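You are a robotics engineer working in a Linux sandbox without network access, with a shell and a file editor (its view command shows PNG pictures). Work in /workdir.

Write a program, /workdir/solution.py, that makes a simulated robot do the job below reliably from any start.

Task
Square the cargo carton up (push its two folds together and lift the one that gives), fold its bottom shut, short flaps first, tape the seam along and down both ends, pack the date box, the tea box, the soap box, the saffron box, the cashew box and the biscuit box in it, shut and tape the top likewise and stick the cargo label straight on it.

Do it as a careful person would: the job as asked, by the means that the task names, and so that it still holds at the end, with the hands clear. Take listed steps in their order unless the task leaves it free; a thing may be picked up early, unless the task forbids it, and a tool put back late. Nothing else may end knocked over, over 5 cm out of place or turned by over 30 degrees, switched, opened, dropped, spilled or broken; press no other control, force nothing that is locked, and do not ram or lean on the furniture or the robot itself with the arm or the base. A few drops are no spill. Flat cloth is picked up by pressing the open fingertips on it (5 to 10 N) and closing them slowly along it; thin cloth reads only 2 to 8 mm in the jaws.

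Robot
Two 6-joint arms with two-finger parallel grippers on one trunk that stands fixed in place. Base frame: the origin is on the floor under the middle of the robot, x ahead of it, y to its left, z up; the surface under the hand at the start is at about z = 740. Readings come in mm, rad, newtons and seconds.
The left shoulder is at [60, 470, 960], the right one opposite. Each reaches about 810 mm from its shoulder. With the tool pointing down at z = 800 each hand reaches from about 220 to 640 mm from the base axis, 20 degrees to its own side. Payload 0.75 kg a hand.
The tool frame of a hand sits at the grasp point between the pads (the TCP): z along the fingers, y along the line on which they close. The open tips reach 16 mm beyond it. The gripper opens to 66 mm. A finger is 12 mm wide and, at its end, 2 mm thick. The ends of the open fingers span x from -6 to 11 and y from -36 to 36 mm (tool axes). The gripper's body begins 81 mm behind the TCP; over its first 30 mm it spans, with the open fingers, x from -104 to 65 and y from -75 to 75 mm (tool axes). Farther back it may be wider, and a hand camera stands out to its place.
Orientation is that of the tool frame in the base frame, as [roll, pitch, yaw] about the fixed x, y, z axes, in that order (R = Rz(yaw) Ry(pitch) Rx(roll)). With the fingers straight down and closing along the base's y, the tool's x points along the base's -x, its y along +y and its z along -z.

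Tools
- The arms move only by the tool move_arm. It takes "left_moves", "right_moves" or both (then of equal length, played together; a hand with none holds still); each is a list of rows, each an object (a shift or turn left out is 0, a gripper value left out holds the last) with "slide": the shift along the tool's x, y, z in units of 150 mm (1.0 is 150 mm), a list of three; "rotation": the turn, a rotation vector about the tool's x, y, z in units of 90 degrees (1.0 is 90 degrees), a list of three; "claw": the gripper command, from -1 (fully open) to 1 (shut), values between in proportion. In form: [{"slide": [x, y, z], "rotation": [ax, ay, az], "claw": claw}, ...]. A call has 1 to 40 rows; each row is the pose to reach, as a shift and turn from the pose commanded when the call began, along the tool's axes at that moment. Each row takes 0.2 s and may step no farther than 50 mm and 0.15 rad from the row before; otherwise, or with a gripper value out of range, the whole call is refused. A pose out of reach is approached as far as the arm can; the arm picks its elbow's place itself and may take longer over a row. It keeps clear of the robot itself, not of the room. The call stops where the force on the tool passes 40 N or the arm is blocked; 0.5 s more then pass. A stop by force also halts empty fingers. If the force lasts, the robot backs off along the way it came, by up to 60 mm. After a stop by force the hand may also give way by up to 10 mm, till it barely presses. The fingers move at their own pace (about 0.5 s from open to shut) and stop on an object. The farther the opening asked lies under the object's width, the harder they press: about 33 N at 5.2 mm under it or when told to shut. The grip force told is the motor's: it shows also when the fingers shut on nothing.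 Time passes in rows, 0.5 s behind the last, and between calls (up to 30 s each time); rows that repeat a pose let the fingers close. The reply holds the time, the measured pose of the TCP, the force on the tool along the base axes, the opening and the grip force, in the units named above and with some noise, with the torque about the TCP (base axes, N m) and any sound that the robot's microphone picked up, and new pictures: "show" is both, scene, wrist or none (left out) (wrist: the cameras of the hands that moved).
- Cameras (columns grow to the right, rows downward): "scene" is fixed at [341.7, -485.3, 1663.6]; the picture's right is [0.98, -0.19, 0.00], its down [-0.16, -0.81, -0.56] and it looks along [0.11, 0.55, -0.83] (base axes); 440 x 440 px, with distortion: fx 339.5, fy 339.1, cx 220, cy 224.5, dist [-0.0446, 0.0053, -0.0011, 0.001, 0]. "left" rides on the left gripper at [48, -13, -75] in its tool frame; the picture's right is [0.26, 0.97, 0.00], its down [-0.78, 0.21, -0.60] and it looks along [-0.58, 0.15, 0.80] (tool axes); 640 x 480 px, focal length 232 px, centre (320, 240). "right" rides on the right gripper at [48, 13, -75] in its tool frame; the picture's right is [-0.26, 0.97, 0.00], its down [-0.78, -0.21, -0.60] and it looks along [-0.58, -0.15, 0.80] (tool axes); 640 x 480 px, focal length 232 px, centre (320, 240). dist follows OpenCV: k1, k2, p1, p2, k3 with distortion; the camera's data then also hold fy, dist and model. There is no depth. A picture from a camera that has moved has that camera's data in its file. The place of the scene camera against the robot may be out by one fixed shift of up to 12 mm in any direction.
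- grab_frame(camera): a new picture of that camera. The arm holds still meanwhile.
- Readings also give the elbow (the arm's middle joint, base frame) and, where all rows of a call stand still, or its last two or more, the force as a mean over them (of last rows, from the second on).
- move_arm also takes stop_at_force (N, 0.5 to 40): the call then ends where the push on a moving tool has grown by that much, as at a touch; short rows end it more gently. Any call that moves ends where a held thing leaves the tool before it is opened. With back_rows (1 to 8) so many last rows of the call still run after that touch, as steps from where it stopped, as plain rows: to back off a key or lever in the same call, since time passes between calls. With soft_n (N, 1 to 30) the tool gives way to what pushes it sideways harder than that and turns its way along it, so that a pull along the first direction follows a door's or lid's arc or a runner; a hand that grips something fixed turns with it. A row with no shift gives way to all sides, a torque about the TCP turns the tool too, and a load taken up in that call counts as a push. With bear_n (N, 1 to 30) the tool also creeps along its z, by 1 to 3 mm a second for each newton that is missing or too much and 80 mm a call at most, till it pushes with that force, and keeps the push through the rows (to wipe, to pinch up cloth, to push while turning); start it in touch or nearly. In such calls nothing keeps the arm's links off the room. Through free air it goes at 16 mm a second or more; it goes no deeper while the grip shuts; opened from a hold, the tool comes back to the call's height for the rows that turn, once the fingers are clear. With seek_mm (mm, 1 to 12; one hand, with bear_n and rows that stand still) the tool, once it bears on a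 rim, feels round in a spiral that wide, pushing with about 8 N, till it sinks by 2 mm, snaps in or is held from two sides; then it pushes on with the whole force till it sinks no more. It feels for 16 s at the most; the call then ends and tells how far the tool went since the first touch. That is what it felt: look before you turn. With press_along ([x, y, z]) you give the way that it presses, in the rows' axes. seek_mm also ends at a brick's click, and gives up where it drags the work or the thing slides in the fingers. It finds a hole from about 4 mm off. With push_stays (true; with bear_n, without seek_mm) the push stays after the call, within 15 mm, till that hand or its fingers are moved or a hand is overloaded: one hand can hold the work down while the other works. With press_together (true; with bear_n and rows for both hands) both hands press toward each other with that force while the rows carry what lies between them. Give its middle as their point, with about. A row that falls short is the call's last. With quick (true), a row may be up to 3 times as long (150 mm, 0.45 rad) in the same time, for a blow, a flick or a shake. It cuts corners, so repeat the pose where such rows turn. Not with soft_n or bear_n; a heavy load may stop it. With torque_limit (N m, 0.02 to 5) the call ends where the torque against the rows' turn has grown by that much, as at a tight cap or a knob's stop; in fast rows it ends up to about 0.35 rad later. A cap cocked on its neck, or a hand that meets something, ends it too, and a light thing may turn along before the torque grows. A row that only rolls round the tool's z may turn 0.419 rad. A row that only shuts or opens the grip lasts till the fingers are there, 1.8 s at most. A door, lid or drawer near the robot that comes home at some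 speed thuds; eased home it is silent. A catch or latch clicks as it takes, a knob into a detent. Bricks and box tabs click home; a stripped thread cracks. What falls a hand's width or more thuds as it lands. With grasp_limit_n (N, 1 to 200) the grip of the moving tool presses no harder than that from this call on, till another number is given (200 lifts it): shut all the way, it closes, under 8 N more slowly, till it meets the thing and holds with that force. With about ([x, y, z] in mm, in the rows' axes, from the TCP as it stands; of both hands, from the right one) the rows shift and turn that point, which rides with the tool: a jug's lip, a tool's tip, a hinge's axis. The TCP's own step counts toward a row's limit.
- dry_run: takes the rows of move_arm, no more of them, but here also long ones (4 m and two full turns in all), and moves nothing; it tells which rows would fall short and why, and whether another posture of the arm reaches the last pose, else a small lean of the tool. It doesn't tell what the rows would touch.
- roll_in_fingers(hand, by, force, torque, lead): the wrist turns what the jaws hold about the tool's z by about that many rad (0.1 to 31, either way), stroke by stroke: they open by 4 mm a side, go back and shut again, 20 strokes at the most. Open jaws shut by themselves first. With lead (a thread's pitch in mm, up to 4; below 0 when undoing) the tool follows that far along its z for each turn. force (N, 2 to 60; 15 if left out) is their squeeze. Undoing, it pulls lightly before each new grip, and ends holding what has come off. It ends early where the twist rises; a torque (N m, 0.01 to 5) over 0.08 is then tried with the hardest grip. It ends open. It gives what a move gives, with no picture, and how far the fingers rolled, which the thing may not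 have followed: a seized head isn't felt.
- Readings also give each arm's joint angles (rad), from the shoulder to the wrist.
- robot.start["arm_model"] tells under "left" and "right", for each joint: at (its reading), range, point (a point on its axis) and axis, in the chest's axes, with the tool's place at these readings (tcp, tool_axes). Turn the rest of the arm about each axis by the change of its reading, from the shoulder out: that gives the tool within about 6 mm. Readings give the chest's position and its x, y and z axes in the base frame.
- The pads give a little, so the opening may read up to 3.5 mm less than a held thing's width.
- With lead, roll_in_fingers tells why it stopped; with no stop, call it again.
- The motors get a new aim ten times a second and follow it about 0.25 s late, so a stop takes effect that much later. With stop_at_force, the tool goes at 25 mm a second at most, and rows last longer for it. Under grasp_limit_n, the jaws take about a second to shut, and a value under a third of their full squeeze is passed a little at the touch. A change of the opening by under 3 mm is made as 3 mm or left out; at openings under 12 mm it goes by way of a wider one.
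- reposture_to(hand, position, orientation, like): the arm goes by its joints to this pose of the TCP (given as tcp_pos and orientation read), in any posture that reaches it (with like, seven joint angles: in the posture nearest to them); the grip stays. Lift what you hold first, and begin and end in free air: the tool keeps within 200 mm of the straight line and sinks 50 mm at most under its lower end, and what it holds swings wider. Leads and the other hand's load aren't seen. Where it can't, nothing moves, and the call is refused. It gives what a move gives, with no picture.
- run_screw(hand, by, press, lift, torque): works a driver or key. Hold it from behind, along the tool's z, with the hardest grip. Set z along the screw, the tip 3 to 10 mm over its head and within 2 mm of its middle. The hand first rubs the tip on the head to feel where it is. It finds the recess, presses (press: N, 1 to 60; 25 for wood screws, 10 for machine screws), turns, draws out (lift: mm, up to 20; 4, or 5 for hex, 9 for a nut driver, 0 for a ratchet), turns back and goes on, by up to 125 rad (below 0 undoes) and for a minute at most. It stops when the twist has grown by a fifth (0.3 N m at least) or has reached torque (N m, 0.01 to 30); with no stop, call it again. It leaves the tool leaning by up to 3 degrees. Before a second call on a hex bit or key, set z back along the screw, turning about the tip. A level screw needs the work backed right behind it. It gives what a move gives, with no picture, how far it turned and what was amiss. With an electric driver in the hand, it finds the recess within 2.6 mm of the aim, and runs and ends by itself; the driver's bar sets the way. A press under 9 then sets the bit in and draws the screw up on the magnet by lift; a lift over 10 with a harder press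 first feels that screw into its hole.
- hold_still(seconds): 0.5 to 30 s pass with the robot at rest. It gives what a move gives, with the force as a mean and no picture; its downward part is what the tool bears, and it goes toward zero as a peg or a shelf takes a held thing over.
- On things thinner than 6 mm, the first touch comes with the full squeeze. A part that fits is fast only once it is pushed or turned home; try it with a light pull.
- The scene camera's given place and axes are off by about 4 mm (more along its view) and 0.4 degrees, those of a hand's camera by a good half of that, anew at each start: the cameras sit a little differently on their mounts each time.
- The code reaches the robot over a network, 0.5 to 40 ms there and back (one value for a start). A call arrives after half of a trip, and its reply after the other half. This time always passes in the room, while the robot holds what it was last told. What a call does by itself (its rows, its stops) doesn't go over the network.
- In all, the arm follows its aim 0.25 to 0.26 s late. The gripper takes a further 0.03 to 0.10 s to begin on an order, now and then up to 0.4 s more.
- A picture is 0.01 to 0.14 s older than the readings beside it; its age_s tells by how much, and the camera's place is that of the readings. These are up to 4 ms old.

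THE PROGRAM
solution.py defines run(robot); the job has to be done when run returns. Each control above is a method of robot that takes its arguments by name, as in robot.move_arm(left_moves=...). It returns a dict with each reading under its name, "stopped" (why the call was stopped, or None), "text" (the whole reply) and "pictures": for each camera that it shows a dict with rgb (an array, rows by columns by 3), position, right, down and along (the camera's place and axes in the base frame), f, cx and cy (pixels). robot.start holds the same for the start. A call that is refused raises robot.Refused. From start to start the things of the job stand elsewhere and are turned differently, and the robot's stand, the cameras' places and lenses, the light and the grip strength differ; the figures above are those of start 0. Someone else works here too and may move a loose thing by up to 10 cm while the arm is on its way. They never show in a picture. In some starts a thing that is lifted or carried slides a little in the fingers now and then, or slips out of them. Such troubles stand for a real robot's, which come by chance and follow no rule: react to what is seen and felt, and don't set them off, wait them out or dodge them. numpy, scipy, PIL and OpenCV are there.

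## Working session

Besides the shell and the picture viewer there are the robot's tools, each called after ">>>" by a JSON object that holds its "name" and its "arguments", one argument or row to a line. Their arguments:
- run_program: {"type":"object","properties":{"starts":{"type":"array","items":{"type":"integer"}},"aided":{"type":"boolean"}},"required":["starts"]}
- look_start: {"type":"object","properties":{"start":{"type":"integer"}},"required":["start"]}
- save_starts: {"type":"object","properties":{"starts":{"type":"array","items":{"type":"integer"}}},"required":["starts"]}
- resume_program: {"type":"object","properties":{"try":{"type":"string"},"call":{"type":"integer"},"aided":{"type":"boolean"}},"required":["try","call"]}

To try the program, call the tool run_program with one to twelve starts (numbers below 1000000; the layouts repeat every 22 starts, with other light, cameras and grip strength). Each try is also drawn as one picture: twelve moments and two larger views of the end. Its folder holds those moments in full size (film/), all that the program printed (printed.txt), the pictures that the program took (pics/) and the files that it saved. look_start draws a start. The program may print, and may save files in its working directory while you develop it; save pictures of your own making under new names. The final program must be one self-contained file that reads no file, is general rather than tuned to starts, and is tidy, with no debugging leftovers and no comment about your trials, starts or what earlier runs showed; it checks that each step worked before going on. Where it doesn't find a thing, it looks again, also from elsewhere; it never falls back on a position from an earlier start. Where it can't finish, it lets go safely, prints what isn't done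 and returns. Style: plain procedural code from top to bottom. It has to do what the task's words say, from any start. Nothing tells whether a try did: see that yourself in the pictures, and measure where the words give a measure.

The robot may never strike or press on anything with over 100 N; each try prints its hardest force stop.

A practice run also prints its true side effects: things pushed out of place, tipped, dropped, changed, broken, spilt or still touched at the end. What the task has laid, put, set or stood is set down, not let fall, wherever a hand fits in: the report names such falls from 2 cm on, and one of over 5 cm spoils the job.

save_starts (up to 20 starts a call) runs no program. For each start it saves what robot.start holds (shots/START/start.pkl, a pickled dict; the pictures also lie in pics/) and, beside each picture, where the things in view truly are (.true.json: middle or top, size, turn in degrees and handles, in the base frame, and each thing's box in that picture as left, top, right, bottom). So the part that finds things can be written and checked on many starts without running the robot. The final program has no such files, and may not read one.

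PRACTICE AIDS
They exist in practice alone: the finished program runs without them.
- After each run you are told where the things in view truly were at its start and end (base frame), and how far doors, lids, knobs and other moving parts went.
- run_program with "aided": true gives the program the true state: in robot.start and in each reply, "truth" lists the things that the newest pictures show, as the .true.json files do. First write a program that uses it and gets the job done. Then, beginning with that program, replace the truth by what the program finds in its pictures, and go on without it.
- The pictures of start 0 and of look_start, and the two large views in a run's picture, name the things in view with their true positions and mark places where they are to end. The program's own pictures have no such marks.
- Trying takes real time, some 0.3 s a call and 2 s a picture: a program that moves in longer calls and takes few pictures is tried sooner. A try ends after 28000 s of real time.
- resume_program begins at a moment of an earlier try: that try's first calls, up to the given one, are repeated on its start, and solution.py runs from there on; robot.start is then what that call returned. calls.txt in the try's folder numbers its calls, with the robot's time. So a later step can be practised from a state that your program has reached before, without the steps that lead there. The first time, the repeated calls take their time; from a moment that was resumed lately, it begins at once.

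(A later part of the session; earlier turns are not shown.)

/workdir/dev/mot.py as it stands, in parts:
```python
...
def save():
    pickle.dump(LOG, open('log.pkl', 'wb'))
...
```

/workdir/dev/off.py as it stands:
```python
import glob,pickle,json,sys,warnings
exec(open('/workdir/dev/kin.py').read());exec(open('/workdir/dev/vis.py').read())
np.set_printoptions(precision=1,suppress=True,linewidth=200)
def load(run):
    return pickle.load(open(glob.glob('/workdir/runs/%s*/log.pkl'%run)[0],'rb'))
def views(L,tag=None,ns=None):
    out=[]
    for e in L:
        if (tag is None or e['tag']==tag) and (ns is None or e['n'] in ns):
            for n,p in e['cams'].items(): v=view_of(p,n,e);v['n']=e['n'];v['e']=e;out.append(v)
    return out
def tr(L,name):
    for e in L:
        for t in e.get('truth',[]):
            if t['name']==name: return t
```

```bash
cd /workdir/dev; for f in e3 e11 e14 e15 e26 e41 e42 e43 e48 e49 e50; do echo "## $f"; cat $f.py; done; cat mk.sh o.sh; sed -n 85,128p vis.py
```

```text
## e3
def ang(): 
    t=truth('cargo carton left wall') or truth('cargo carton right wall'); return t['now']
def run(robot):
    init(robot)
    try:
        t=truth('cargo carton'); o=np.r_[t['centre'][:2],740.]; a=t['yaw']+90; C=rz(math.radians(a))
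        RL=C@tilted(-90,32,90); T=[2,0,16]
        def RR(th): return C@tilted(90,30+min(th,90)*0.2,90)
        goto('left',*at(o+C@[0,140,40],RL,T),g=0)
        goto('right',*at(o+C@[0,-310,50],RR(0),T),g=0)
        both([{'left':at(o+C@[0,136,-2],RL,T),'right':at(o+C@[0,-310,4],RR(0),T)}],step=8)
        def ps(th,F):
            f=np.array([0,-120-170*math.cos(math.radians(th)),170*math.sin(math.radians(th))+1]); u=C@unit(np.array([0,120,0])-f)
            return {'left':at(o+C@[0,123,-2],RL,T,-u*F+[0,0,-2]),'right':at(o+C@(f+[0,-2,0]),RR(th),T,u*F)}
        both([ps(th,F) for th,F in ((2,5),(2,10),(10,10),(12,16),(20,15),(30,12),(45,9),(60,7),(75,5),(90,4),(100,3))],step=5,show='scene',tag='sq');status()
        line('left',*at(o+C@[0,220,90],C@tilted(-90,50,90),T),show='both',tag='sq');status()
        def rp(th,F):
            return at(o+C@[0,-120-170*math.cos(math.radians(th)),170*math.sin(math.radians(th))+1],RR(th),T,[0,0,-F])
        for th in (108,116,124):
            line('right',*rp(th,2),step=5,show='scene',tag='sq');status(str(th))
        for th in (110,100,90):
            line('right',*rp(th,0),step=5,show='scene',tag='sq');status(str(th))
        line('right',*rp(80,-8),step=5,show='scene',tag='sq');status()
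        line('right',S['aim']['right'][0]+C@[0,-60,20],step=5,show='scene',tag='sq');status()
        grip('right',0,30,show='both',tag='sq');status()
    finally: finish()
## e11
def run(robot):
    init(robot,('024',9)); quiet()
    try:
        o=np.array([383,102,740.]); C=rz(math.radians(4))
        T=[2,0,16]
        def RR(th): return C@tilted(90,np.interp(th,[0,90,150],[30,42,32]),90)
        RL=C@tilted(-90,32,-90)
        def fold(th): return np.array([0,-120-170*math.cos(math.radians(th)),170*math.sin(math.radians(th))+1])
        def rp(th,F,d=(0,0,0)): return at(o+C@(fold(th)+d),RR(th),T,[0,0,-F])
        s=o[1]-30
        both([{'left':at(o+C@[0,128,20],RL,T),'right':rp(85,3)}],step=5,show='scene',tag='sq');status()
        both([{'left':at(o+C@[0,122-s,20],RL,T),'right':rp(85,2,[0,-s,0])}],step=8,show='scene',tag='sq');status()
        o=o+C@[0,-s,0]
        both([{'left':at(o+C@[0,145,30],RL,T),'right':rp(85,3)},{'left':at(o+C@[0,170,150],RL,T)},{'left':at(o+C@[0,330,200],RL,T)}],show='scene',tag='sq');status()
        for th in (100,120,135,148):
            play({'right':poly('right',[rp(th-8,2),rp(th,2)],5)},show='scene',tag='sq');status(str(th))
        play({'right':poly('right',[rp(th,0,[0,0,(148-th)*0.25]) for th in range(140,79,-10)],8)},show='scene',tag='sq');status()
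        line('right',S['aim']['right'][0]+[0,-60,60],show='scene',tag='sq');status()
        grip('right',0,20,show='both',tag='sq');status()
    finally: finish()
## e14
def run(robot):
    init(robot,('025',19)); quiet()
    try:
        for h in HANDS: S['v'][h]=np.zeros(6)
        c=np.array([386.5,13,828.5]); C=rz(math.radians(4))
        R0=rz(math.radians(-18))@frame([1,0,0],[0,1,0])
        def hold(c,K,out=0): return at(c+K@([-112,-7,86.5]-out*R0[:,2]),K@R0,[2,0,0])
        print(pose('left'),np.degrees(S['q']['left']))
        p,R,F=hold(c,C,60)
        goto('left',p+[0,0,40],R,g=36,near=np.radians([0,0,0,-90,80,50])); line('left',p,R); trim('left',n=2); status()
        line('left',*hold(c,C)); trim('left',n=1,show='both',tag='f'); status()
        grip('left',0,4,show='both',tag='f'); status()
        for z in (20,40,60,80):
            line('left',*hold(c+[0,0,z],C),step=8,show='scene',tag='f'); status()
        for a in (15,30,45,60,75,90):
            line('left',*hold(c+[-a*0.3,a*0.5,80],C@rz(math.radians(a*0.3))@ry(math.radians(a))),step=10,show='scene',tag='f'); status()
    finally: finish()
## e15
def run(robot):
    init(robot,('029',36)); quiet()
    try:
        R0=rz(math.radians(-18))@frame([1,0,0],[0,1,0])
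        def hold(c,K,out=0): return at(c+K@([-112,-7,86.5]-out*R0[:,2]),K@R0,[2,0,0])
        K=ry(math.radians(88))
        line('left',*hold(np.array([355,30,905]),K),step=10,show='scene',tag='f'); status()
        line('left',*hold(np.array([355,30,872]),ry(math.pi/2)),step=6,show='scene',tag='f'); status()
        grip('left',36,4,show='scene',tag='f'); status()
        line('left',*hold(np.array([355,30,872]),ry(math.pi/2),45),show='scene',tag='f'); status()
        for t in S['last']['truth']:
            if 'carton' in t['name']: print(t)
    finally: finish()
## e26
def run(robot):
    init(robot,('029',36)); quiet()
    try:
        R0=rz(math.radians(-18))@frame([1,0,0],[0,1,0])
        def hold(c,K,out=0): return at(c+K@([-112,-7,86.5]-out*R0[:,2]),K@R0,[2,0,0])
        travel('right',[380,-330,1050],tilted(20,20,0))
        K=rz(math.radians(57))@ry(math.radians(90)); c=np.array([385-40,-35+23,876.])
        line('left',*hold(c+[0,0,35],K),step=10); line('left',*hold(c-[0,0,14],K),step=6)
        grip('left',36,4); line('left',*hold(c,K,55))
        BOX.update(c=np.array([385,-35,876.]),R=rz(math.radians(148)),sk=0.,up=[0,0,0,0]); see()
        close_flaps()
    finally: finish()
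## e41
THINGS = {'date': ((331, 334), 96), 'tea': ((611, 442), 66), 'soap': ((308, 450), -153), 'saffron': ((509, 342), -74), 'cashew': ((619, 307), 99), 'biscuit': ((452, 475), -20)}
def run(robot):
    init(robot,('069',131)); quiet()
    try:
        BOX.update(c=np.array([398.2,-39,876.]),R=rz(math.radians(146)),sk=0.,up=[90]*4); see()
        ROOM['feeder']=[(np.array([320,-290,778.]),rz(math.radians(-11)),np.array([90,60,38.]))]
        ROOM['gun']=[(np.array([525,-391,769.]),rz(math.radians(88)),np.array([154,63,29.]))]
        for n,(c,a) in THINGS.items(): ROOM[n]=[box_block(n,c,math.radians(a))]
        flip((392,10),90); see()
        travel('right',np.array([450,-280,1000.]),tilted(30,10))
        for n,(c,a) in THINGS.items(): pack(n,c,math.radians(a)); see()
        shift((398,-39),150,-1); see()
    finally: finish()
## e42
def run(robot):
    init(robot); quiet(); rng=np.random.default_rng(1)
    try:
        for h in HANDS: CAL[h]=np.zeros(12); resync(h)
        CAL['scene']=np.zeros(6)
        V=[view_of(p,n,robot.start) for n,p in robot.start['pictures'].items()]
        x=guess_flat(V); c=np.r_[x[:2]-rz(x[2])[:2,1]*85,750]
        park={'left':([300,480,1000],tilted(0,0)),'right':([300,-480,1000],tilted(0,0))}
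        for h in HANDS: goto(h,*park[h],g=66,free=1)
        r=grab('scene','cal'); V.append(view_of(r['pictures']['scene'],'scene',r)); T={t['name']:t for t in r['truth']}
        for h in HANDS:
            n=0
            while n<10:
                eye=np.array([rng.uniform(200,600),-SIDE[h]*rng.uniform(-50,400),rng.uniform(950,1200)])
                p,R=aim_cam(h,eye,c+np.r_[rng.uniform(-60,60,2),0],rng.uniform(-150,150))
                q=ik(h,p,R)
                if q is None or q[4]<0.35 or q[2]<0.45 or p[2]<900 or np.abs(q[3:]).max()>2.7: continue
                r=goto(h,p,R,show='wrist',tag='cal',free=0.6); n+=1; V.append(view_of(r['pictures'][h],h,r))
            goto(h,*park[h],free=0.6)
        x,miss=calibrate(V,x); print(x,T['cargo carton'])
        for h in HANDS:
            S['aim'][h]=pose(h)+(np.zeros(3),); S['q'][h]=joints(h)+CAL[h][:6]; print(h,np.degrees(CAL[h][:6]),CAL[h][6:9])
        n=min(('biscuit','cashew','saffron','soap'),key=lambda n: abs(np.linalg.norm(np.array(T[n+' box']['centre'][:2])-[60,470])-400) if n+' box' in T else 999); t=T[n+' box']
        a=(t['yaw']+90)%180-90+180; p,R=box_grasp(n,t['centre'],math.radians(a),0,0); h='left'
        goto(h,p+80*UP,R,free=0.6); line(h,p+30*UP,free=0.6); line(h,p,step=8); grip(h,0,3,grasp_limit_n=14); line(h,p+150*UP,show='wrist',tag='ref'); status(n)
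        ROOM['low']=[(np.array([500,0,760.]),np.eye(3),np.array([400,900,30.]))]; ROOM['leaf']=[(np.array([850,0,870.]),np.eye(3),np.array([200,900,135.]))]
        HELD[h]=np.array([[x,0,15,35] for x in (-30,30)]); k=0
        while k<60:
            p=np.array([rng.uniform(250,620),rng.uniform(-120,520),rng.uniform(850,1050)]); R=tilted(rng.uniform(-180,180),rng.uniform(0,85) if k%3==0 else rng.uniform(0,50),rng.uniform(-180,180))
            qs=[q for q in ik_all(h,p,R) if abs(q[4])>0.3 and 0.5<q[2]<2.6 and np.abs(q[3:]).max()<2.7 and (q[4]>0)==(k<45) and clearance(h,q)>30]
            if not qs: continue
            travel(h,p,R,near=qs[0],show='wrist',tag='ref'); k+=1; status(); print(truth(n+' box'))
    finally: finish()
## e43
def run(robot):
    init(robot,('071',234)); quiet()
    try:
        BOX.update(c=np.array([401,-37,792.]),R=rz(math.radians(149)),sk=0.,up=[0]*4); see()
        ROOM['feeder']=[(np.array([313,-286,778.]),rz(math.radians(-11)),np.array([90,60,38.]))]
        ROOM['gun']=[(np.array([518,-387,769.]),rz(math.radians(88)),np.array([154,63,29.]))]
        for h in HANDS: grip(h,66,1,grasp_limit_n=200)
        sk=BOX['sk']; close_flaps(); BOX['sk']=sk
        close_long(); BOX['up']=[90,53,90,53]; see(); ROOM.pop('gun')
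        pick_gun([526,-479,769.],math.radians(88)); tape(); put_gun([526,-479,769.],math.radians(88))
    finally: finish()
## e48
def lab(tag=''):
    status(tag); print('   ',[(t['name'][:12],t['centre'],t['yaw'],t['tilt'],t['foot_top_z']) for t in S['last']['truth'] if 'label' in t['name']])
def shot(tag): lab(tag); grab('left','l')
def scoop(c,B,be,al,w,d=14.,off=(0,0,0)):
    a=math.radians(al); z=B@ry(math.radians(be))[:,0]; R=frame(z,np.cross(UP,z))
    return at(c+B@([-19-38*math.cos(a),0,38*math.sin(a)]+np.array(off)),R,[2,-w/2*np.sign(R[2,1]),16-d])
def run(robot):
    init(robot,('069',131)); quiet()
    try:
        BOX.update(c=np.array([398.2,-39,876.]),R=rz(math.radians(146)),sk=0.,up=[90]*4); see()
        c=np.array([285.,-282,815]); B=rz(math.radians(-11))
        ROOM['feeder']=[(np.array([311,-287,778.]),B,np.array([62,62,38.])),(c,B,np.array([57,38,3.]))]
        ROOM['gun']=[(np.array([518,-387,769.]),rz(math.radians(88)),np.array([154,63,29.]))]
        peek('right',np.array([610,-150,1010.]),np.array([780,-100,850.]),'k')
        be=55
        travel('right',*scoop(c,B,be,0,66,off=(-16,0,45)),g=66); trim('right',n=2,show='wrist',tag='l')
        line('right',*scoop(c,B,be,0,66,off=(-17,0,0)),step=8,free=0.7,show='wrist',tag='l'); lab('down')
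        line('right',*scoop(c,B,be,0,66),step=5,show='wrist',tag='l'); lab('under')
        als=list(range(5,be+1,5)); ws=[np.interp(a,[0,be],[66,16]) for a in als]
        play({'right':[scoop(c,B,be,a,w) for a,w in zip(als,ws)]},{'right':ws},show='wrist',tag='l'); lab('arc')
        play({'right':[scoop(c,B,be,be,w) for w in (10,5,0,0,0)]},{'right':[10,5,0,0,0]},show='wrist',tag='l'); lab('shut')
        play({'right':poly('right',[scoop(c,B,be,be,0,off=o) for o in ((8,0,15),(14,0,35),(14,0,70),(14,0,150))],6)},show='wrist',tag='l'); lab('up')
        K=BOX['R']; c=local(0,42,0)
        def lay(al,off=(0,0,0),w=0): return scoop(c,K,al,al,w,off=off)
        travel('right',*lay(50,(0,0,110))); trim('right',n=2,show='both',tag='l'); lab('over')
        peek('left',local(30,190,60),local(0,42,20),'s')
        for o in ((12,0,66),(10,0,55),(8,0,40),(5,0,25),(2,0,10),(0,0,2)):
            line('right',*lay(45,o),step=5,show='wrist',tag='l'); lab(str(o)); grab('left','s')
    finally: finish()
## e49
def lab(tag=''):
    status(tag); print('   ',[(t['name'][:12],t['centre'],t['yaw'],t['tilt'],t['foot_top_z']) for t in S['last']['truth'] if 'label' in t['name']])
def shot(tag): lab(tag); grab('left','l')
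def scoop(c,B,be,al,w,d=14.,off=(0,0,0)):
    a=math.radians(al); z=B@ry(math.radians(be))[:,0]; R=frame(z,np.cross(UP,z))
    return at(c+B@([-19-38*math.cos(a),0,38*math.sin(a)]+np.array(off)),R,[2,-w/2*np.sign(R[2,1]),16-d])
def run(robot):
    init(robot,('077',142)); quiet()
    try:
        BOX.update(c=np.array([392.2,-34,876.]),R=rz(math.radians(146)),sk=0.,up=[90]*4); see()
        ROOM['feeder']=[(np.array([311,-287,778.]),rz(-0.16),np.array([62,62,38.]))]
        K=BOX['R']; c=local(0,42,0)
        def lay(al,off=(0,0,0),w=0): return scoop(c,K,al,al,w,off=off)
        line('right',np.array([300,-250,1045.]))
        HELD['right']=np.array([[0,0,40,35],[0,0,85,35.]]); travel('right',*lay(40,(10,0,75)),near=branch('right',[lay(40,(10,0,75)),lay(40)])); trim('right',n=2,show='both',tag='l'); lab('over')
        peek('left',local(110,130,50),local(0,42,20),'s')
        for o in ((10,0,60),(8,0,50),(6,0,38),(4,0,24),(2,0,10),(0,0,2)):
            line('right',*lay(40,o),step=5,show='wrist',tag='l'); lab(str(o)); grab('left','s')
    finally: finish()
## e50
def lab(tag=''):
    status(tag); print('   ',[(t['name'][:12],t['centre'],t['yaw'],t['tilt'],t['foot_top_z']) for t in S['last']['truth'] if 'label' in t['name']])
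def shot(tag): lab(tag); grab('left','l')
def scoop(c,B,be,al,w,d=14.,off=(0,0,0)):
    a=math.radians(al); z=B@ry(math.radians(be))[:,0]; R=frame(z,np.cross(UP,z))
    return at(c+B@([-19-38*math.cos(a),0,38*math.sin(a)]+np.array(off)),R,[2,-w/2*np.sign(R[2,1]),16-d])
def run(robot):
    init(robot,('079',158)); quiet()
    try:
        BOX.update(c=np.array([392.2,-34,876.]),R=rz(math.radians(146)),sk=0.,up=[90]*4); see()
        K=BOX['R']; c=local(0,42,0)
        def lay(al,off=(0,0,0),w=0): return scoop(c,K,al,al,w,off=off)
        def dab(x,y,z,F=0.,w=40): return at(local(x,y,z),lean(38,-10,180),[4,0,16],[0,0,-F])
        travel('left',*dab(55,34,50),g=36); trim('left',n=1,show='both',tag='l'); lab('over')
        play({'left':poly('left',[dab(48,34,10),dab(48,34,0),dab(48,34,0,7)],5)},show='both',tag='l'); lab('press')
        play({'right':[lay(40,(0,0,2),w) for w in (4,8,12,14,14)]},{'right':[4,8,12,14,14]},show='both',tag='l'); lab('open')
        p,R,F=S['aim']['right']
        for d in (10,22,50):
            line('right',p-R[:,2]*d-K[:,0]*d*0.3,step=4,show='both',tag='l'); lab('out')
        line('right',p-R[:,2]*50+[0,-90,50])
        play({'left':poly('left',[dab(48,34,0),dab(48,34,20),dab(-38,34,25)],10)},show='both',tag='l'); lab('free')
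        play({'left':poly('left',[dab(-38,34,0),dab(-38,34,0,7),dab(58,34,0,7),dab(58,34,0),dab(58,34,30)],6)},show='both',tag='l'); lab('wiped')
        print(S['last']['text'])
        travel('left',np.array([350,300,1050.]),tilted(0,0)); grab('scene','l')
        peek('right',local(-60,150,90),local(0,42,0),'s'); peek('right',local(-40,190,25),local(0,42,0),'s')
    finally: finish()
#!/bin/bash
cd /workdir; cat dev/kin.py dev/vis.py dev/mot.py dev/world.py dev/gun.py dev/steps.py "$@" > solution.py
#!/bin/bash
d=$(ls -d /workdir/runs/* | sort | tail -1); cat $d/out.txt | cut -c1-${1:-330}
    k = np.argmax(score - 0.15 * np.abs(d[5:-5]) / reach, 1); ok = score[np.arange(len(k)), k] > 0.7
    L, n, u = L[ok], n[ok], (u + n * d[5 + k][:, None])[ok]
    if len(L):
        d = np.arange(-4.5, 4.6, 0.5); c = sample(v['a'], u[:, None] + d[None, :, None] * n[:, None])
        way = c[:, -3:].mean(1) - c[:, :3].mean(1)
        g = np.maximum(np.einsum('nkc,nc->nk', np.diff(c, axis=1), way), 0) ** 3
        u = u + n * ((g * (d[1:] - 0.25)).sum(1) / (g.sum(1) + 1e-9))[:, None]
    return L, n, u
def fit_outline(views, model, x0, sigma, masks, reaches, cameras=None, gap=8.0):
    """Fit the blocks model(x) to the outlines in the views; returns x and the misses in pixels per view."""
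    x0 = np.array(x0, float); sigma = np.array(sigma, float); z = np.zeros(len(x0))
    cameras = cameras or (lambda x, fixed=[camera(v) for v in views]: fixed)
    for reach in reaches:
        x = x0 + z * sigma
        found = [find_edges(v, c, model(x), *masks(v), reach, gap) for v, c in zip(views, cameras(x))]
        def misses(z):
            x = x0 + z * sigma; blocks = model(x)
            return [((project(v, on_blocks(blocks, L), c) - u) * n).sum(1) if len(L) else np.zeros(0) for v, c, (L, n, u) in zip(views, cameras(x), found)]
        def cost(z):
            r = np.concatenate(misses(z)) / (0.15 * reach + 0.3)
            return np.r_[np.sign(r) * np.sqrt(np.log1p(r * r)) * 0.5, z]
        z = least_squares(cost, z, max_nfev=12).x
    return x0 + z * sigma, misses(z)
def flat_blocks(x):
    R = rz(x[2]); o = np.array([x[0], x[1], TABLE]); out = []
    for y, z, w, d, a in ((0, 2, 120, 137, 0), (-205, 5.5, 85, 133, -0.035), (35, 8.5, 85, 133, -0.035), (-170, 11.7, 120, 137, 0)):
        out.append((o + R @ [0, y, z], R @ rx(a), np.array([d, w - 1.5, 1.75])))
    return out
def guess_flat(views):
    gx, gy = np.meshgrid(np.arange(0, 900, 5.), np.arange(-500, 500, 5.), indexing='ij'); P = np.stack([gx, gy, gx * 0 + TABLE + 10], -1)
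    vote = sum(sample(brown(v) - green(v), project(v, P)) for v in views).astype(np.float32); best = (-1e9,)
    k = np.stack(np.meshgrid(np.arange(-55, 56) * 5., np.arange(-55, 56) * 5., indexing='ij'), -1)
    for a in np.radians(np.arange(-50, 51, 2)):
        l = np.abs(k @ rz(a)[:2, :2]); K = 2.0 * ((l[..., 0] < 135) & (l[..., 1] < 205)) - ((l[..., 0] < 155) & (l[..., 1] < 225))
        s = cv2.filter2D(vote, -1, K.astype(np.float32), borderType=cv2.BORDER_CONSTANT); i = np.unravel_index(np.argmax(s), s.shape)
        if s[i] > best[0]: best = (s[i], np.r_[P[i][:2] + rz(a)[:2, 1] * 85, a])
    return best[1]
CAL_SIGMA = np.r_[np.radians([2, 1.5, 1.5, 4, 4, 4]), 1.5, 1.5, 1.5, np.radians([.2, .2, .2])]
def calibrate(views, x, loose=30):
    def cal(x): return {'left': x[3:15], 'right': x[15:27], 'scene': x[27:33]}
    sigma = np.r_[loose, loose, 0.1, CAL_SIGMA, CAL_SIGMA, 7, 7, 7, np.radians([.3, .3, .3])]
    x, miss = fit_outline(views, flat_blocks, np.r_[x, np.zeros(30)], sigma, lambda v: (brown(v), green(v)), (40, 25, 10, 4, 3), lambda x: [camera(v, cal(x)) for v in views], 12.0)
    CAL.update(cal(x))
    return x[:3], miss
```

```bash
cd /workdir; cat dev/mot.py | sed -n 1,60p; cat dev/up.py dev/dry.py; ls start0/pics shots/3 shots/3/pics; ls runs | tail -5; ls runs/080*; python3 -c "
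import json;print(json.dumps(json.load(open('shots/3/pics/000_scene.true.json')))[:3500])"
```

```text
import pickle, time, sys
from PIL import Image
np.set_printoptions(precision=1, suppress=True, linewidth=200)
S = {}
LOG = []; GUN = {}
STIFF = np.array([90., 250., 220., 70., 70., 30.])
def joints(h, r=None):
    return np.delete(np.array((r or S['last'])[h + '_joint angles'], float), 2)
def read_pose(h):
    r = S['last']; return np.array(r[h + '_tcp_pos'], float), rpy(r[h + '_orientation'])
def pose(h): return true_pose(h, joints(h), *read_pose(h))
def force(h): return np.array(S['last'][h + '_wrist_force'], float)
def gap(h): return S['last'][h + '_finger_gap']
def resync(h):
    S['cmd'][h] = read_pose(h); S['aim'][h] = pose(h) + (np.zeros(3),); S['q'][h] = joints(h) + CAL[h][:6]; S['v'][h] = np.zeros(6)
    S['way'][h] = np.zeros(6); S['ask'][h] = joints(h); S['lost'][h] = True
def init(robot, resume=None):
    S.update(robot=robot, last=robot.start, n=0, cmd={}, aim={}, q={}, v={}, way={}, ask={}, lost={})
    if resume:
        import glob
        L = pickle.load(open(glob.glob('/workdir/runs/%s*/log.pkl' % resume[0])[0], 'rb')); e = [e for e in L if e['n'] == resume[1]][-1]
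        for k in ('cmd', 'aim', 'q', 'n', 'v'): S[k] = e[k]
        for h in HANDS: S['way'][h] = np.zeros(6); S['ask'][h] = S['q'][h] - CAL[h][:6]; S['lost'][h] = True
        for k in ('way', 'ask', 'lost'): S[k] = e.get(k, S[k])
        CAL.update(e['cal']); GUN.update(e.get('gun', {})); LOAD.update(e.get('load', {}))
        S['last'] = [x for x in L if x['n'] <= resume[1] and 'clock' in x][-1]
        return
    C = pickle.load(open('/workdir/dev/cal.pkl', 'rb')).get(tuple(robot.start['left_tcp_pos']))
    if C: CAL.update(C)
    for h in HANDS: resync(h)
    S['n'] = -1; note(robot.start, 'start')
def note(r, tag=''):
    S['n'] += 1
    e = {k: v for k, v in r.items() if k != 'pictures'}
    e['cams'] = {c: dict(p) for c, p in r.get('pictures', {}).items()}
    for k in ('cmd', 'aim', 'q', 'v', 'way', 'ask', 'lost'): e[k] = dict(S[k])
    e['n'] = S['n']; e['tag'] = tag; e['cal'] = dict(CAL); e['gun'] = dict(GUN); e['load'] = dict(LOAD)
    if 'clock' not in e:
        for h in HANDS: e[h + '_joint angles'] = S['last'][h + '_joint angles']
    LOG.append(e)
def save():
    pickle.dump(LOG, open('log.pkl', 'wb'))
def grab(cam, tag=''):
    r = S['robot'].grab_frame(camera=cam); note(r, tag); S['last']['truth'] = r.get('truth', []); return r
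STD = ('mean force', 'stops so far', 'stopped in row', 'tcp_pos', 'orientation', 'wrist_force', 'moment', 'finger_gap', 'finger_force', 'joint angles', 'elbow', 'joints allow', 'chest', 'clock')
def claw_for(mm): return float(np.clip(1 - mm / 33.0, -1, 1))
LOAD = {}
def own_weight(h, q):
    e, w, p, R = chain(h, q); J = jacobian(h, q); t = np.zeros(6)
    for P, m, n in ((e, 0.92, 2), (w, 0.84, 3), (w + 100 * R[:, 2] - 7 * R[:, 0], 0.9, 6)):
        f = np.array([0, 0, -9.81 * m]); t[:n] += (J.T @ np.r_[f, np.cross((P - p) / 1000, f)])[:n]
    return t
SAG = np.radians([0, 0.117, 0.127, 0.57, 0.32, 0.3]); RUB = np.radians([0.28, 0.12, 0.13, 0.11, 0.145, 0.28]); RUB_LOAD = np.radians([0.03, 0.062, 0.068, 0.14, 0.05, 0])
def command(h, q, aim):
    w = np.r_[aim[2] if len(aim) > 2 else np.zeros(3), 0, 0, 0]
    if h in LOAD:
        f = np.array([0, 0, LOAD[h][1]]); w = w + np.r_[f, np.cross(aim[1] @ LOAD[h][0] / 1000, f)]
    t, g = jacobian(h, q).T @ w, own_weight(h, q); ask = q - CAL[h][:6] + t / STIFF - SAG * g
    S['way'][h] = np.clip(S['way'][h] + (ask - S['ask'][h]) / 0.003, -1, 1); S['ask'][h] = ask
    return ask + S['way'][h] * (RUB + RUB_LOAD * np.abs(g - 0.7 * t))
import sys
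exec(open('/workdir/dev/off.py').read())
from PIL import Image, ImageDraw
# usage: up.py run cols cams[:tags] x,y,z|truthname width_mm [ns] : upright crops round a point
run=sorted(glob.glob('/workdir/runs/*'),key=lambda s:int(s.split('/')[-1].split('_')[0]))[-1] if sys.argv[1]=='-' else glob.glob('/workdir/runs/%s*'%sys.argv[1])[0]
L=pickle.load(open(run+'/log.pkl','rb'));cols=int(sys.argv[2]);cams,_,tag=sys.argv[3].partition(':');w=float(sys.argv[5]);ns=eval('['+sys.argv[6]+']') if len(sys.argv)>6 else None
ims=[];N=int(min(480,1500/cols))
for e in L:
    if (ns and e['n'] not in ns) or (tag and not any(e['tag'].startswith(t) for t in tag.split(','))): continue
    for c,p in e['cams'].items():
        if cams!='all' and c not in cams.split(','): continue
        CAL.update(e['cal']); v=view_of(p,c,e); T=np.array(eval(sys.argv[4]),float); eye=camera(v)[0]
        z=unit(T-eye); x=unit(np.cross(z,[0,0,1]) if abs(z[2])<0.95 else np.cross(z,[1,0,0])); y=np.cross(z,x)
        a,b=np.meshgrid(np.linspace(-w/2,w/2,N),np.linspace(-w*0.4,w*0.4,int(N*0.8)))
        im=Image.fromarray(sample(v['rgb'],project(v,T+a[...,None]*x+b[...,None]*y)).astype(np.uint8))
        ImageDraw.Draw(im).text((3,3),'%d %s %s'%(e['n'],c[0],e['tag']),fill=(255,255,0));ims.append(im)
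w,h=ims[0].size
W=Image.new('RGB',(w*cols,h*((len(ims)+cols-1)//cols)))
for k,i in enumerate(ims):W.paste(i,(k%cols*w,k//cols*h))
W.save('/workdir/v.png');print(run,len(ims),W.size)
import runpy,sys,pickle,glob,os,copy
import numpy as np
os.makedirs('/tmp/dry',exist_ok=True); os.chdir('/tmp/dry')
M=runpy.run_path('/workdir/solution.py'); G=M['run'].__globals__
G['command']=lambda h,q,aim: q-G['CAL'][h][:6]
G['DRY']=1; G['quiet']=lambda:None; G['save']=lambda:None
class Ref(Exception): pass
class Fake:
    Refused=Ref
    def __init__(s):
        s.start=pickle.load(open('/workdir/shots/%s/start.pkl'%(sys.argv[1] if len(sys.argv)>1 else 0),'rb')); s.cur=None; s.worst={}
        s.start['truth']=[t for f in glob.glob('/workdir/shots/%s/pics/*.true.json'%(sys.argv[1] if len(sys.argv)>1 else 0)) for t in __import__('json').load(open(f))['things']]
    def ini(s):
        if s.cur is None:
            s.r={k:v for k,v in G['S']['last'].items() if k in('truth',) or k.startswith(('left_','right_','clock'))}
            s.cur={h:G['S']['cmd0'][h] for h in G['HANDS']}; s.q={h:G['joints'](h) for h in G['HANDS']}
    def put(s,h,p,R):
        q=G['ik'](h,p,R,s.q[h])
        if q is None: print('DRY unreachable',h,p); return
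        d=np.abs(q-s.q[h]).max()
        if d>0.45: print('DRY jump',h,np.degrees(s.q[h]).round(),np.degrees(q).round())
        s.q[h]=q; s.r[h+'_tcp_pos']=list(p); s.r[h+'_orientation']=list(G['Rot'].from_matrix(R).as_euler('xyz')); s.r[h+'_joint angles']=list(np.insert(q,2,0))
    def rep(s): return dict(s.r,stopped=None,text='',pictures={})
    def move_arm(s,**k):
        s.ini(); hs=[h for h in G['HANDS'] if h+'_moves' in k]; st={h:s.cur[h] for h in hs}; m={h:9 for h in hs}; arms=999; room={h:(999,'') for h in hs}; far={h:0 for h in hs}
        for i in range(len(k[hs[0]+'_moves'])):
            for h in hs:
                row=k[h+'_moves'][i]; p0,R0=st[h]; pp,RR=s.cur[h]
                p=p0+R0@np.array(row['slide'])*150; R=R0@G['rotvec'](np.array(row['rotation'])*np.pi/2)
                if np.linalg.norm(p-pp)>50 or np.linalg.norm(G['logrot'](RR.T@R))>0.15: print('DRY long row',h,G['S']['n'],np.linalg.norm(p-pp),np.linalg.norm(G['logrot'](RR.T@R)))
                s.put(h,p,R); m[h]=min(m[h],abs(s.q[h][4])); s.cur[h]=(p,R); far[h]=max(far[h],np.linalg.norm(p-R[:,2]*G['HAND']-G['SHOULDER'][h]))
                if 'claw' in row: s.r[h+'_finger_gap']=(1-row['claw'])*33
            B={h:G['balls'](h,s.q[h]+G['CAL'][h][:6],s.r[h+'_finger_gap']) for h in G['HANDS']}
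            for h in G['HELD']:
                p,R=G['fk'](h,s.q[h]+G['CAL'][h][:6]); B[h]=(np.vstack([B[h][0],p+G['HELD'][h][:,:3]@R.T]),np.r_[B[h][1],G['HELD'][h][:,3]])
            (P,r),(Q,t)=B.values(); arms=min(arms,(np.linalg.norm(P[:,None]-Q,axis=2)-r[:,None]-t).min())
            for h in hs:
                ix=np.r_[0:11,25:33]
                for n,bl in G['ROOM'].items(): room[h]=min(room[h],((G['distances'](B[h][0][ix],bl).min(1)-B[h][1][ix]).min(),n))
        for h in hs:
            if '-v' in sys.argv or m[h]<0.15 or arms<15: print('  dry',G['S']['n']+1,h[0],len(k[h+'_moves']),np.degrees(s.q[h]).round().astype(int),'q4 %.0f far %.0f arms %.0f body %.0f %s'%(np.degrees(m[h]),far[h],arms,*room[h]))
        return s.rep()
    def reposture_to(s,hand,position,orientation,like):
        s.ini(); s.q[hand]=np.delete(like,2); s.cur[hand]=(np.array(position),G['rpy'](orientation)); s.put(hand,*s.cur[hand]); print('  dry swing',hand,np.degrees(s.q[hand]).round()); return s.rep()
    def grab_frame(s,camera): s.ini(); return {'pictures':{},'truth':s.r.get('truth',[])}
    def hold_still(s,seconds): s.ini(); return s.rep()
oi=G['init']
def init(*a,**k):
    oi(*a,**k); G['S']['cmd0']=dict(G['S']['cmd'])
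G['init']=init
if 'from_truth' in G:
    oft=G['from_truth']; seen=[]
    def ft(R0,*a,**k):
        if not seen: seen.append(1); return oft(R0,*a,**k)
        G['BOX'].update(R=R0,sk=0.); G['ROOM']['carton']=G['carton_blocks'](G['BOX']['c'],R0,0.,np.radians(G['BOX'].get('up',[0,0,0,0])))
    G['from_truth']=ft
if '-v' not in sys.argv:
    for f in ('status','gs'): G[f]=lambda *a,**k:None
M['run'](Fake())
shots/3:
pics
start.pkl

shots/3/pics:
000_left.json
000_left.png
000_left.true.json
000_right.json
000_right.png
000_right.true.json
000_scene.json
000_scene.png
000_scene.true.json

start0/pics:
000_left.json
000_left.png
000_right.json
000_right.png
000_scene.json
000_scene.png
076_start18
077_start18
078_start18
079_start18
080_start18
calls.txt
film
film.png
log.pkl
out.txt
pics
printed.txt
solution.py
{"time_s": 0.0, "things": [{"name": "cargo carton", "centre": [370.0, 135.0, 742.0], "size": [240.0, 101.0, 4.0], "yaw": -90.0, "tilt": 0, "foot_top_z": [740.0, 743.0]}, {"name": "date box", "centre": [521.0, 504.0, 758.0], "size": [100.0, 55.0, 36.0], "yaw": 2.0, "tilt": 0, "foot_top_z": [740.0, 776.0], "box": [213, 132, 245, 154]}, {"name": "cargo carton inside", "top": [325.0, 135.0, 828.0], "size": [228.0, 158.0], "yaw": -90.0}, {"name": "tea box", "centre": [239.0, 525.0, 760.0], "size": [90.0, 52.0, 40.0], "yaw": 174.0, "tilt": 0, "foot_top_z": [740.0, 780.0], "box": [134, 142, 150, 162]}, {"name": "soap box", "centre": [248.0, 326.0, 755.0], "size": [85.0, 52.0, 30.0], "yaw": -170.0, "tilt": 0, "foot_top_z": [740.0, 770.0]}, {"name": "saffron box", "centre": [358.0, 539.0, 751.0], "size": [60.0, 45.0, 22.0], "yaw": 24.0, "tilt": 0, "foot_top_z": [740.0, 762.0]}, {"name": "cashew box", "centre": [583.0, 352.0, 759.0], "size": [85.0, 50.0, 38.0], "yaw": -19.0, "tilt":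 0, "foot_top_z": [740.0, 778.0], "box": [247, 157, 274, 176]}, {"name": "biscuit box", "centre": [385.0, 344.0, 757.0], "size": [95.0, 48.0, 35.0], "yaw": 34.0, "tilt": 0, "foot_top_z": [740.0, 775.0], "box": [199, 173, 217, 190]}, {"name": "cargo label", "centre": [270.0, -265.0, 815.0], "size": [76.0, 114.0, 0.0], "yaw": -90.0, "tilt": 0, "foot_top_z": [814.0, 816.0], "box": [181, 339, 248, 391]}, {"name": "cargo carton back bottom flap", "centre": [276.0, -35.0, 752.0], "handles": [[241.0, -74.0, 752.0]], "moves": "turns", "axis": [0.0, -1.0, 0.0], "pivot": [319.0, -35.0, 752.0], "now": 0.0, "shut_open": [90.0, 0.0], "box": [169, 245, 223, 331]}, {"name": "cargo carton back wall", "centre": [370.0, -35.0, 752.0], "moves": "turns", "axis": [-1.0, 0.0, 0.0], "pivot": [370.0, -155.0, 750.0], "now": 178.0, "shut_open": [90.0, 0.0], "box": [199, 236, 266, 324]}, {"name": "cargo carton right bottom flap", "centre": [280.0, -70.0, 745.0], "handles": [[245.0, -43.0, 744.0]], "moves": "turns", "axis": [0.0, 1.0, -0.03], "pivot": [323.0, -70.0, 745.0], "now": -0.0, "shut_open": [90.0, 0.0], "box": [187, 322, 223, 332]}, {"name": "cargo carton right wall", "centre": [370.0, -70.0, 745.0], "moves": "turns", "axis": [-1.0, 0.0, 0.0], "pivot": [370.0, 15.0, 743.0], "now": 2.0, "shut_open": [90.0, 0.0], "box": [225, 314, 264, 324]}, {"name": "cargo carton front bottom flap", "centre": [276.0, 135.0, 742.0], "handles": [[241.0, 174.0, 742.0]], "moves": "turns", "axis": [0.0, 1.0, 0.0], "pivot": [319.0, 135.0, 742.0], "now": 0.0, "shut_open": [90.0, 0.0], "box": [162, 223, 199, 274]}, {"name": "cargo carton left bottom flap", "centre": [280.0, 170.0, 749.0], "handles": [[245.0, 143.0, 750.0]], "moves": "turns", "axis": [0.0, -1.0, 0.03], "pivot": [323.0, 170.0, 749.0], "now": 0.0, "shut_open":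 [90.0, 0.0], "box": [163, 205, 201, 250]}, {"name": "cargo carton back top flap", "centre": [464.0, -35.0, 752.0], "handles": [[499.0, -35.0, 752.0]], "moves": "turns", "axis": [0.0, 1.0, 0.0], "pivot": [421.0, -35.0, 752.0], "now": 0.0, "shut_open": [90.0, 0.0], "box": [236, 231, 300, 312]}]}
```

View /workdir/start0/pics/000_scene.png

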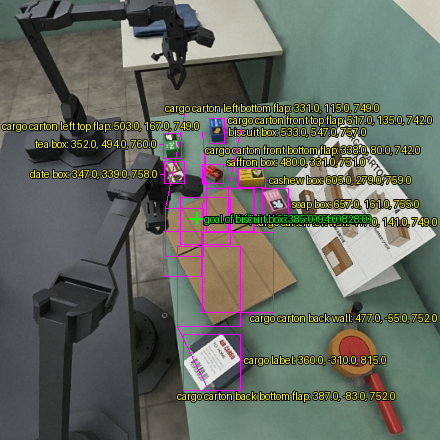

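```bash
cd /workdir; grep -n "def side_of" -A6 dev/world.py; cat > dev/layouts.py <<'E'
import json,glob,pickle
def layout(s):
    T={}
    for f in sorted(glob.glob('/workdir/shots/%d/pics/*.true.json'%s)): T.update({t['name']:t for t in json.load(open(f))['things']})
    return T
if __name__=='__main__':
    for s in range(20):
        T=layout(s); f=lambda n,o=0,k='centre':'(%d,%d,%d)'%(T[n][k][0],T[n][k][1],(T[n]['yaw']+o+180)%360-180) if n in T else '-'
        g=T.get('red tape gun')
        print(s,'C',f('cargo carton',90),'L',f('cargo label',90),'G',g and (g['handles'][0][:2],g['yaw']),'F',f('leaflet'),' '.join(f(n+' box') for n in 'date tea soap saffron cashew biscuit'.split()))
    print(sorted(T))
E
python3 dev/layouts.py; python3 - <<'E'
import pickle,numpy as np
from PIL import Image
ims=[]
for r in ('069','073'):
    L=pickle.load(open('/workdir/runs/%s_start18/log.pkl'%r,'rb'))
    E=[e for e in L if 'right' in e['cams'] and e['load'].get('right') is not None]
    print(r,[e['n'] for e in E])
    ims+= [E[0]['cams']['right']['rgb'],E[-2]['cams']['right']['rgb']]
Image.fromarray(np.vstack([np.hstack(ims[:2]),np.hstack(ims[2:])])).save('/workdir/v.png')
E
```

```text
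3:def side_of(skew, k):
4-    """Wall k (0, 2: ends; 1, 3: long) in the carton's frame: middle of the card, outward way, half length, half height."""
5-    s = 1 if k < 2 else -1
6-    if k % 2: n, m = np.array([0., s, 0]), s * 85 * np.array([math.sin(skew), math.cos(skew), 0])
7-    else: n, m = s * np.array([math.cos(skew), -math.sin(skew), 0]), np.array([s * 120., 0, 0])
8-    return m + 1.75 * n, n, (85, 120)[k % 2], (46.8, 50.8)[k % 2]
9-def carton_blocks(c, R, skew=0., up=(0, 0, 0, 0), down=(0, 0, 0, 0)):
0 C (427,107,17) L (360,-310,25) G None F - (347,339,-76) (352,494,-90) (657,161,98) (480,331,-47) (605,279,175) (533,547,87)
1 C (430,120,-9) L (371,-295,30) G None F - (340,359,-89) (338,504,104) (477,490,-65) (623,468,160) (508,306,14) (724,367,-143)
2 C (429,113,0) L (302,-287,-29) G None F - (290,384,61) (294,512,-140) (408,487,-170) (554,280,-179) (461,309,63) (582,382,-111)
3 C (370,135,0) L (270,-265,0) G None F - (521,504,2) (239,525,174) (248,326,-170) (358,539,24) (583,352,-19) (385,344,34)
4 C (420,135,0) L (320,-265,0) G None F - (324,538,-164) (292,448,0) (536,332,65) (446,390,57) (449,533,-35) (617,482,-31)
5 C (391,111,11) L (411,-323,25) G None F - (371,381,-1) (385,488,-61) (492,331,116) (520,480,95) (629,329,-159) (660,454,52)
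6 C (370,135,0) L (270,-265,0) G None F - (316,339,102) (427,528,2) (300,471,-113) (415,425,-153) (538,314,-122) (564,505,-43)
7 C (370,135,0) L (270,-265,0) G None F - (290,411,-66) (267,519,-13) (424,399,39) (404,505,114) (531,314,1) (526,511,32)
8 C (470,135,0) L (370,-265,0) G None F - (332,373,-104) (381,504,-41) (436,312,-176) (507,466,-133) (668,293,-91) (719,415,42)
9 C (470,135,0) L (370,-265,0) G None F - (371,329,-19) (377,463,9) (562,521,177) (665,215,65) (525,334,-3) (581,437,15)
10 C (464,135,9) L (356,-259,-18) G None F - (304,358,167) (302,529,18) (516,559,137) (488,324,-160) (672,368,-86) (462,410,-14)
11 C (311,112,1) L (298,-289,19) G None F - (289,348,-81) (246,534,-135) (415,323,-93) (369,468,-90) (502,336,113) (506,547,141)
12 C (376,77,14) L (321,-319,30) G None F - (337,308,-19) (338,442,-9) (393,540,-132) (554,480,-97) (465,319,-86) (614,360,22)
13 C (470,135,0) L (370,-265,0) G None F - (479,538,166) (357,393,179) (395,310,-21) (651,513,-160) (545,437,-111) (653,427,173)
14 C (513,170,1) L (312,-309,23) G None F - (296,331,13) (477,539,-108) (312,448,37) (417,385,-177) (555,346,10) (633,425,176)
15 C (370,135,0) L (270,-265,0) G None F - (543,393,-116) (430,392,12) (392,303,-179) (273,359,15) (484,522,-122) (263,542,-77)
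16 C (379,94,28) L (303,-315,14) G None F - (321,297,-12) (330,413,-136) (448,299,9) (430,470,-7) (532,422,-59) (701,401,-116)
17 C (470,135,0) L (370,-265,0) G None F - (499,539,81) (314,501,-101) (408,320,5) (636,523,153) (503,422,122) (656,339,-107)
18 C (383,102,4) L (292,-286,-11) G None F - (331,334,96) (611,442,66) (308,450,-153) (509,342,-74) (619,307,99) (452,475,-20)
19 C (431,49,4) L (377,-334,-5) G None F - (582,430,165) (388,330,153) (521,283,-1) (428,425,74) (697,258,9) (639,337,15)
['biscuit box', 'cargo carton', 'cargo carton back bottom flap', 'cargo carton back wall', 'cargo carton front bottom flap', 'cargo carton front top flap', 'cargo carton inside', 'cargo carton left bottom flap', 'cargo carton left top flap', 'cargo carton left wall', 'cargo label', 'cashew box', 'date box', 'saffron box', 'soap box', 'tea box']
069 [128]Traceback (most recent call last):
  File "<stdin>", line 8, in <module>
IndexError: list index out of range
```

View /workdir/v.png

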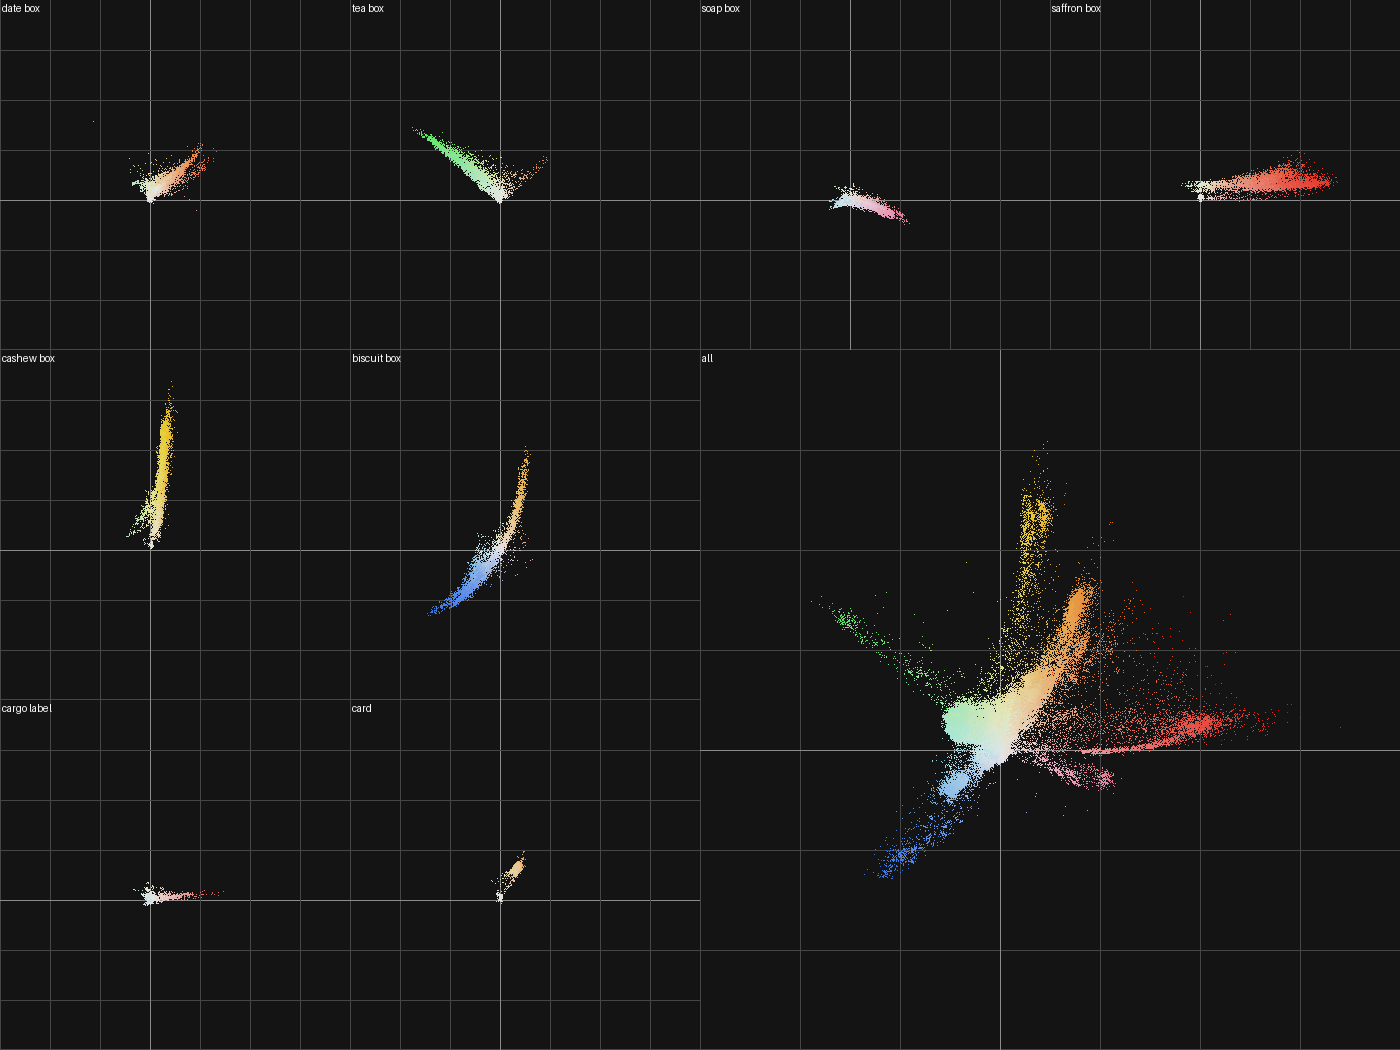

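```bash
cd /workdir; python3 - <<'E'
import pickle,numpy as np,glob
from PIL import Image
ims=[]
for r in ('067','068','069','073'):
    for d in glob.glob('/workdir/runs/%s_start*/log.pkl'%r):
        L=pickle.load(open(d,'rb'))
        E=[e for e in L if 'right' in e['cams'] and e['load'].get('right') is not None]
        print(r,[e['n'] for e in E])
        if E and r in('069','073'): ims+= [E[0]['cams']['right']['rgb']]
Image.fromarray(np.hstack(ims[:2])).save('/workdir/v.png')
E
```

```text
067 []
068 [126]
069 [128]
073 [283]
```

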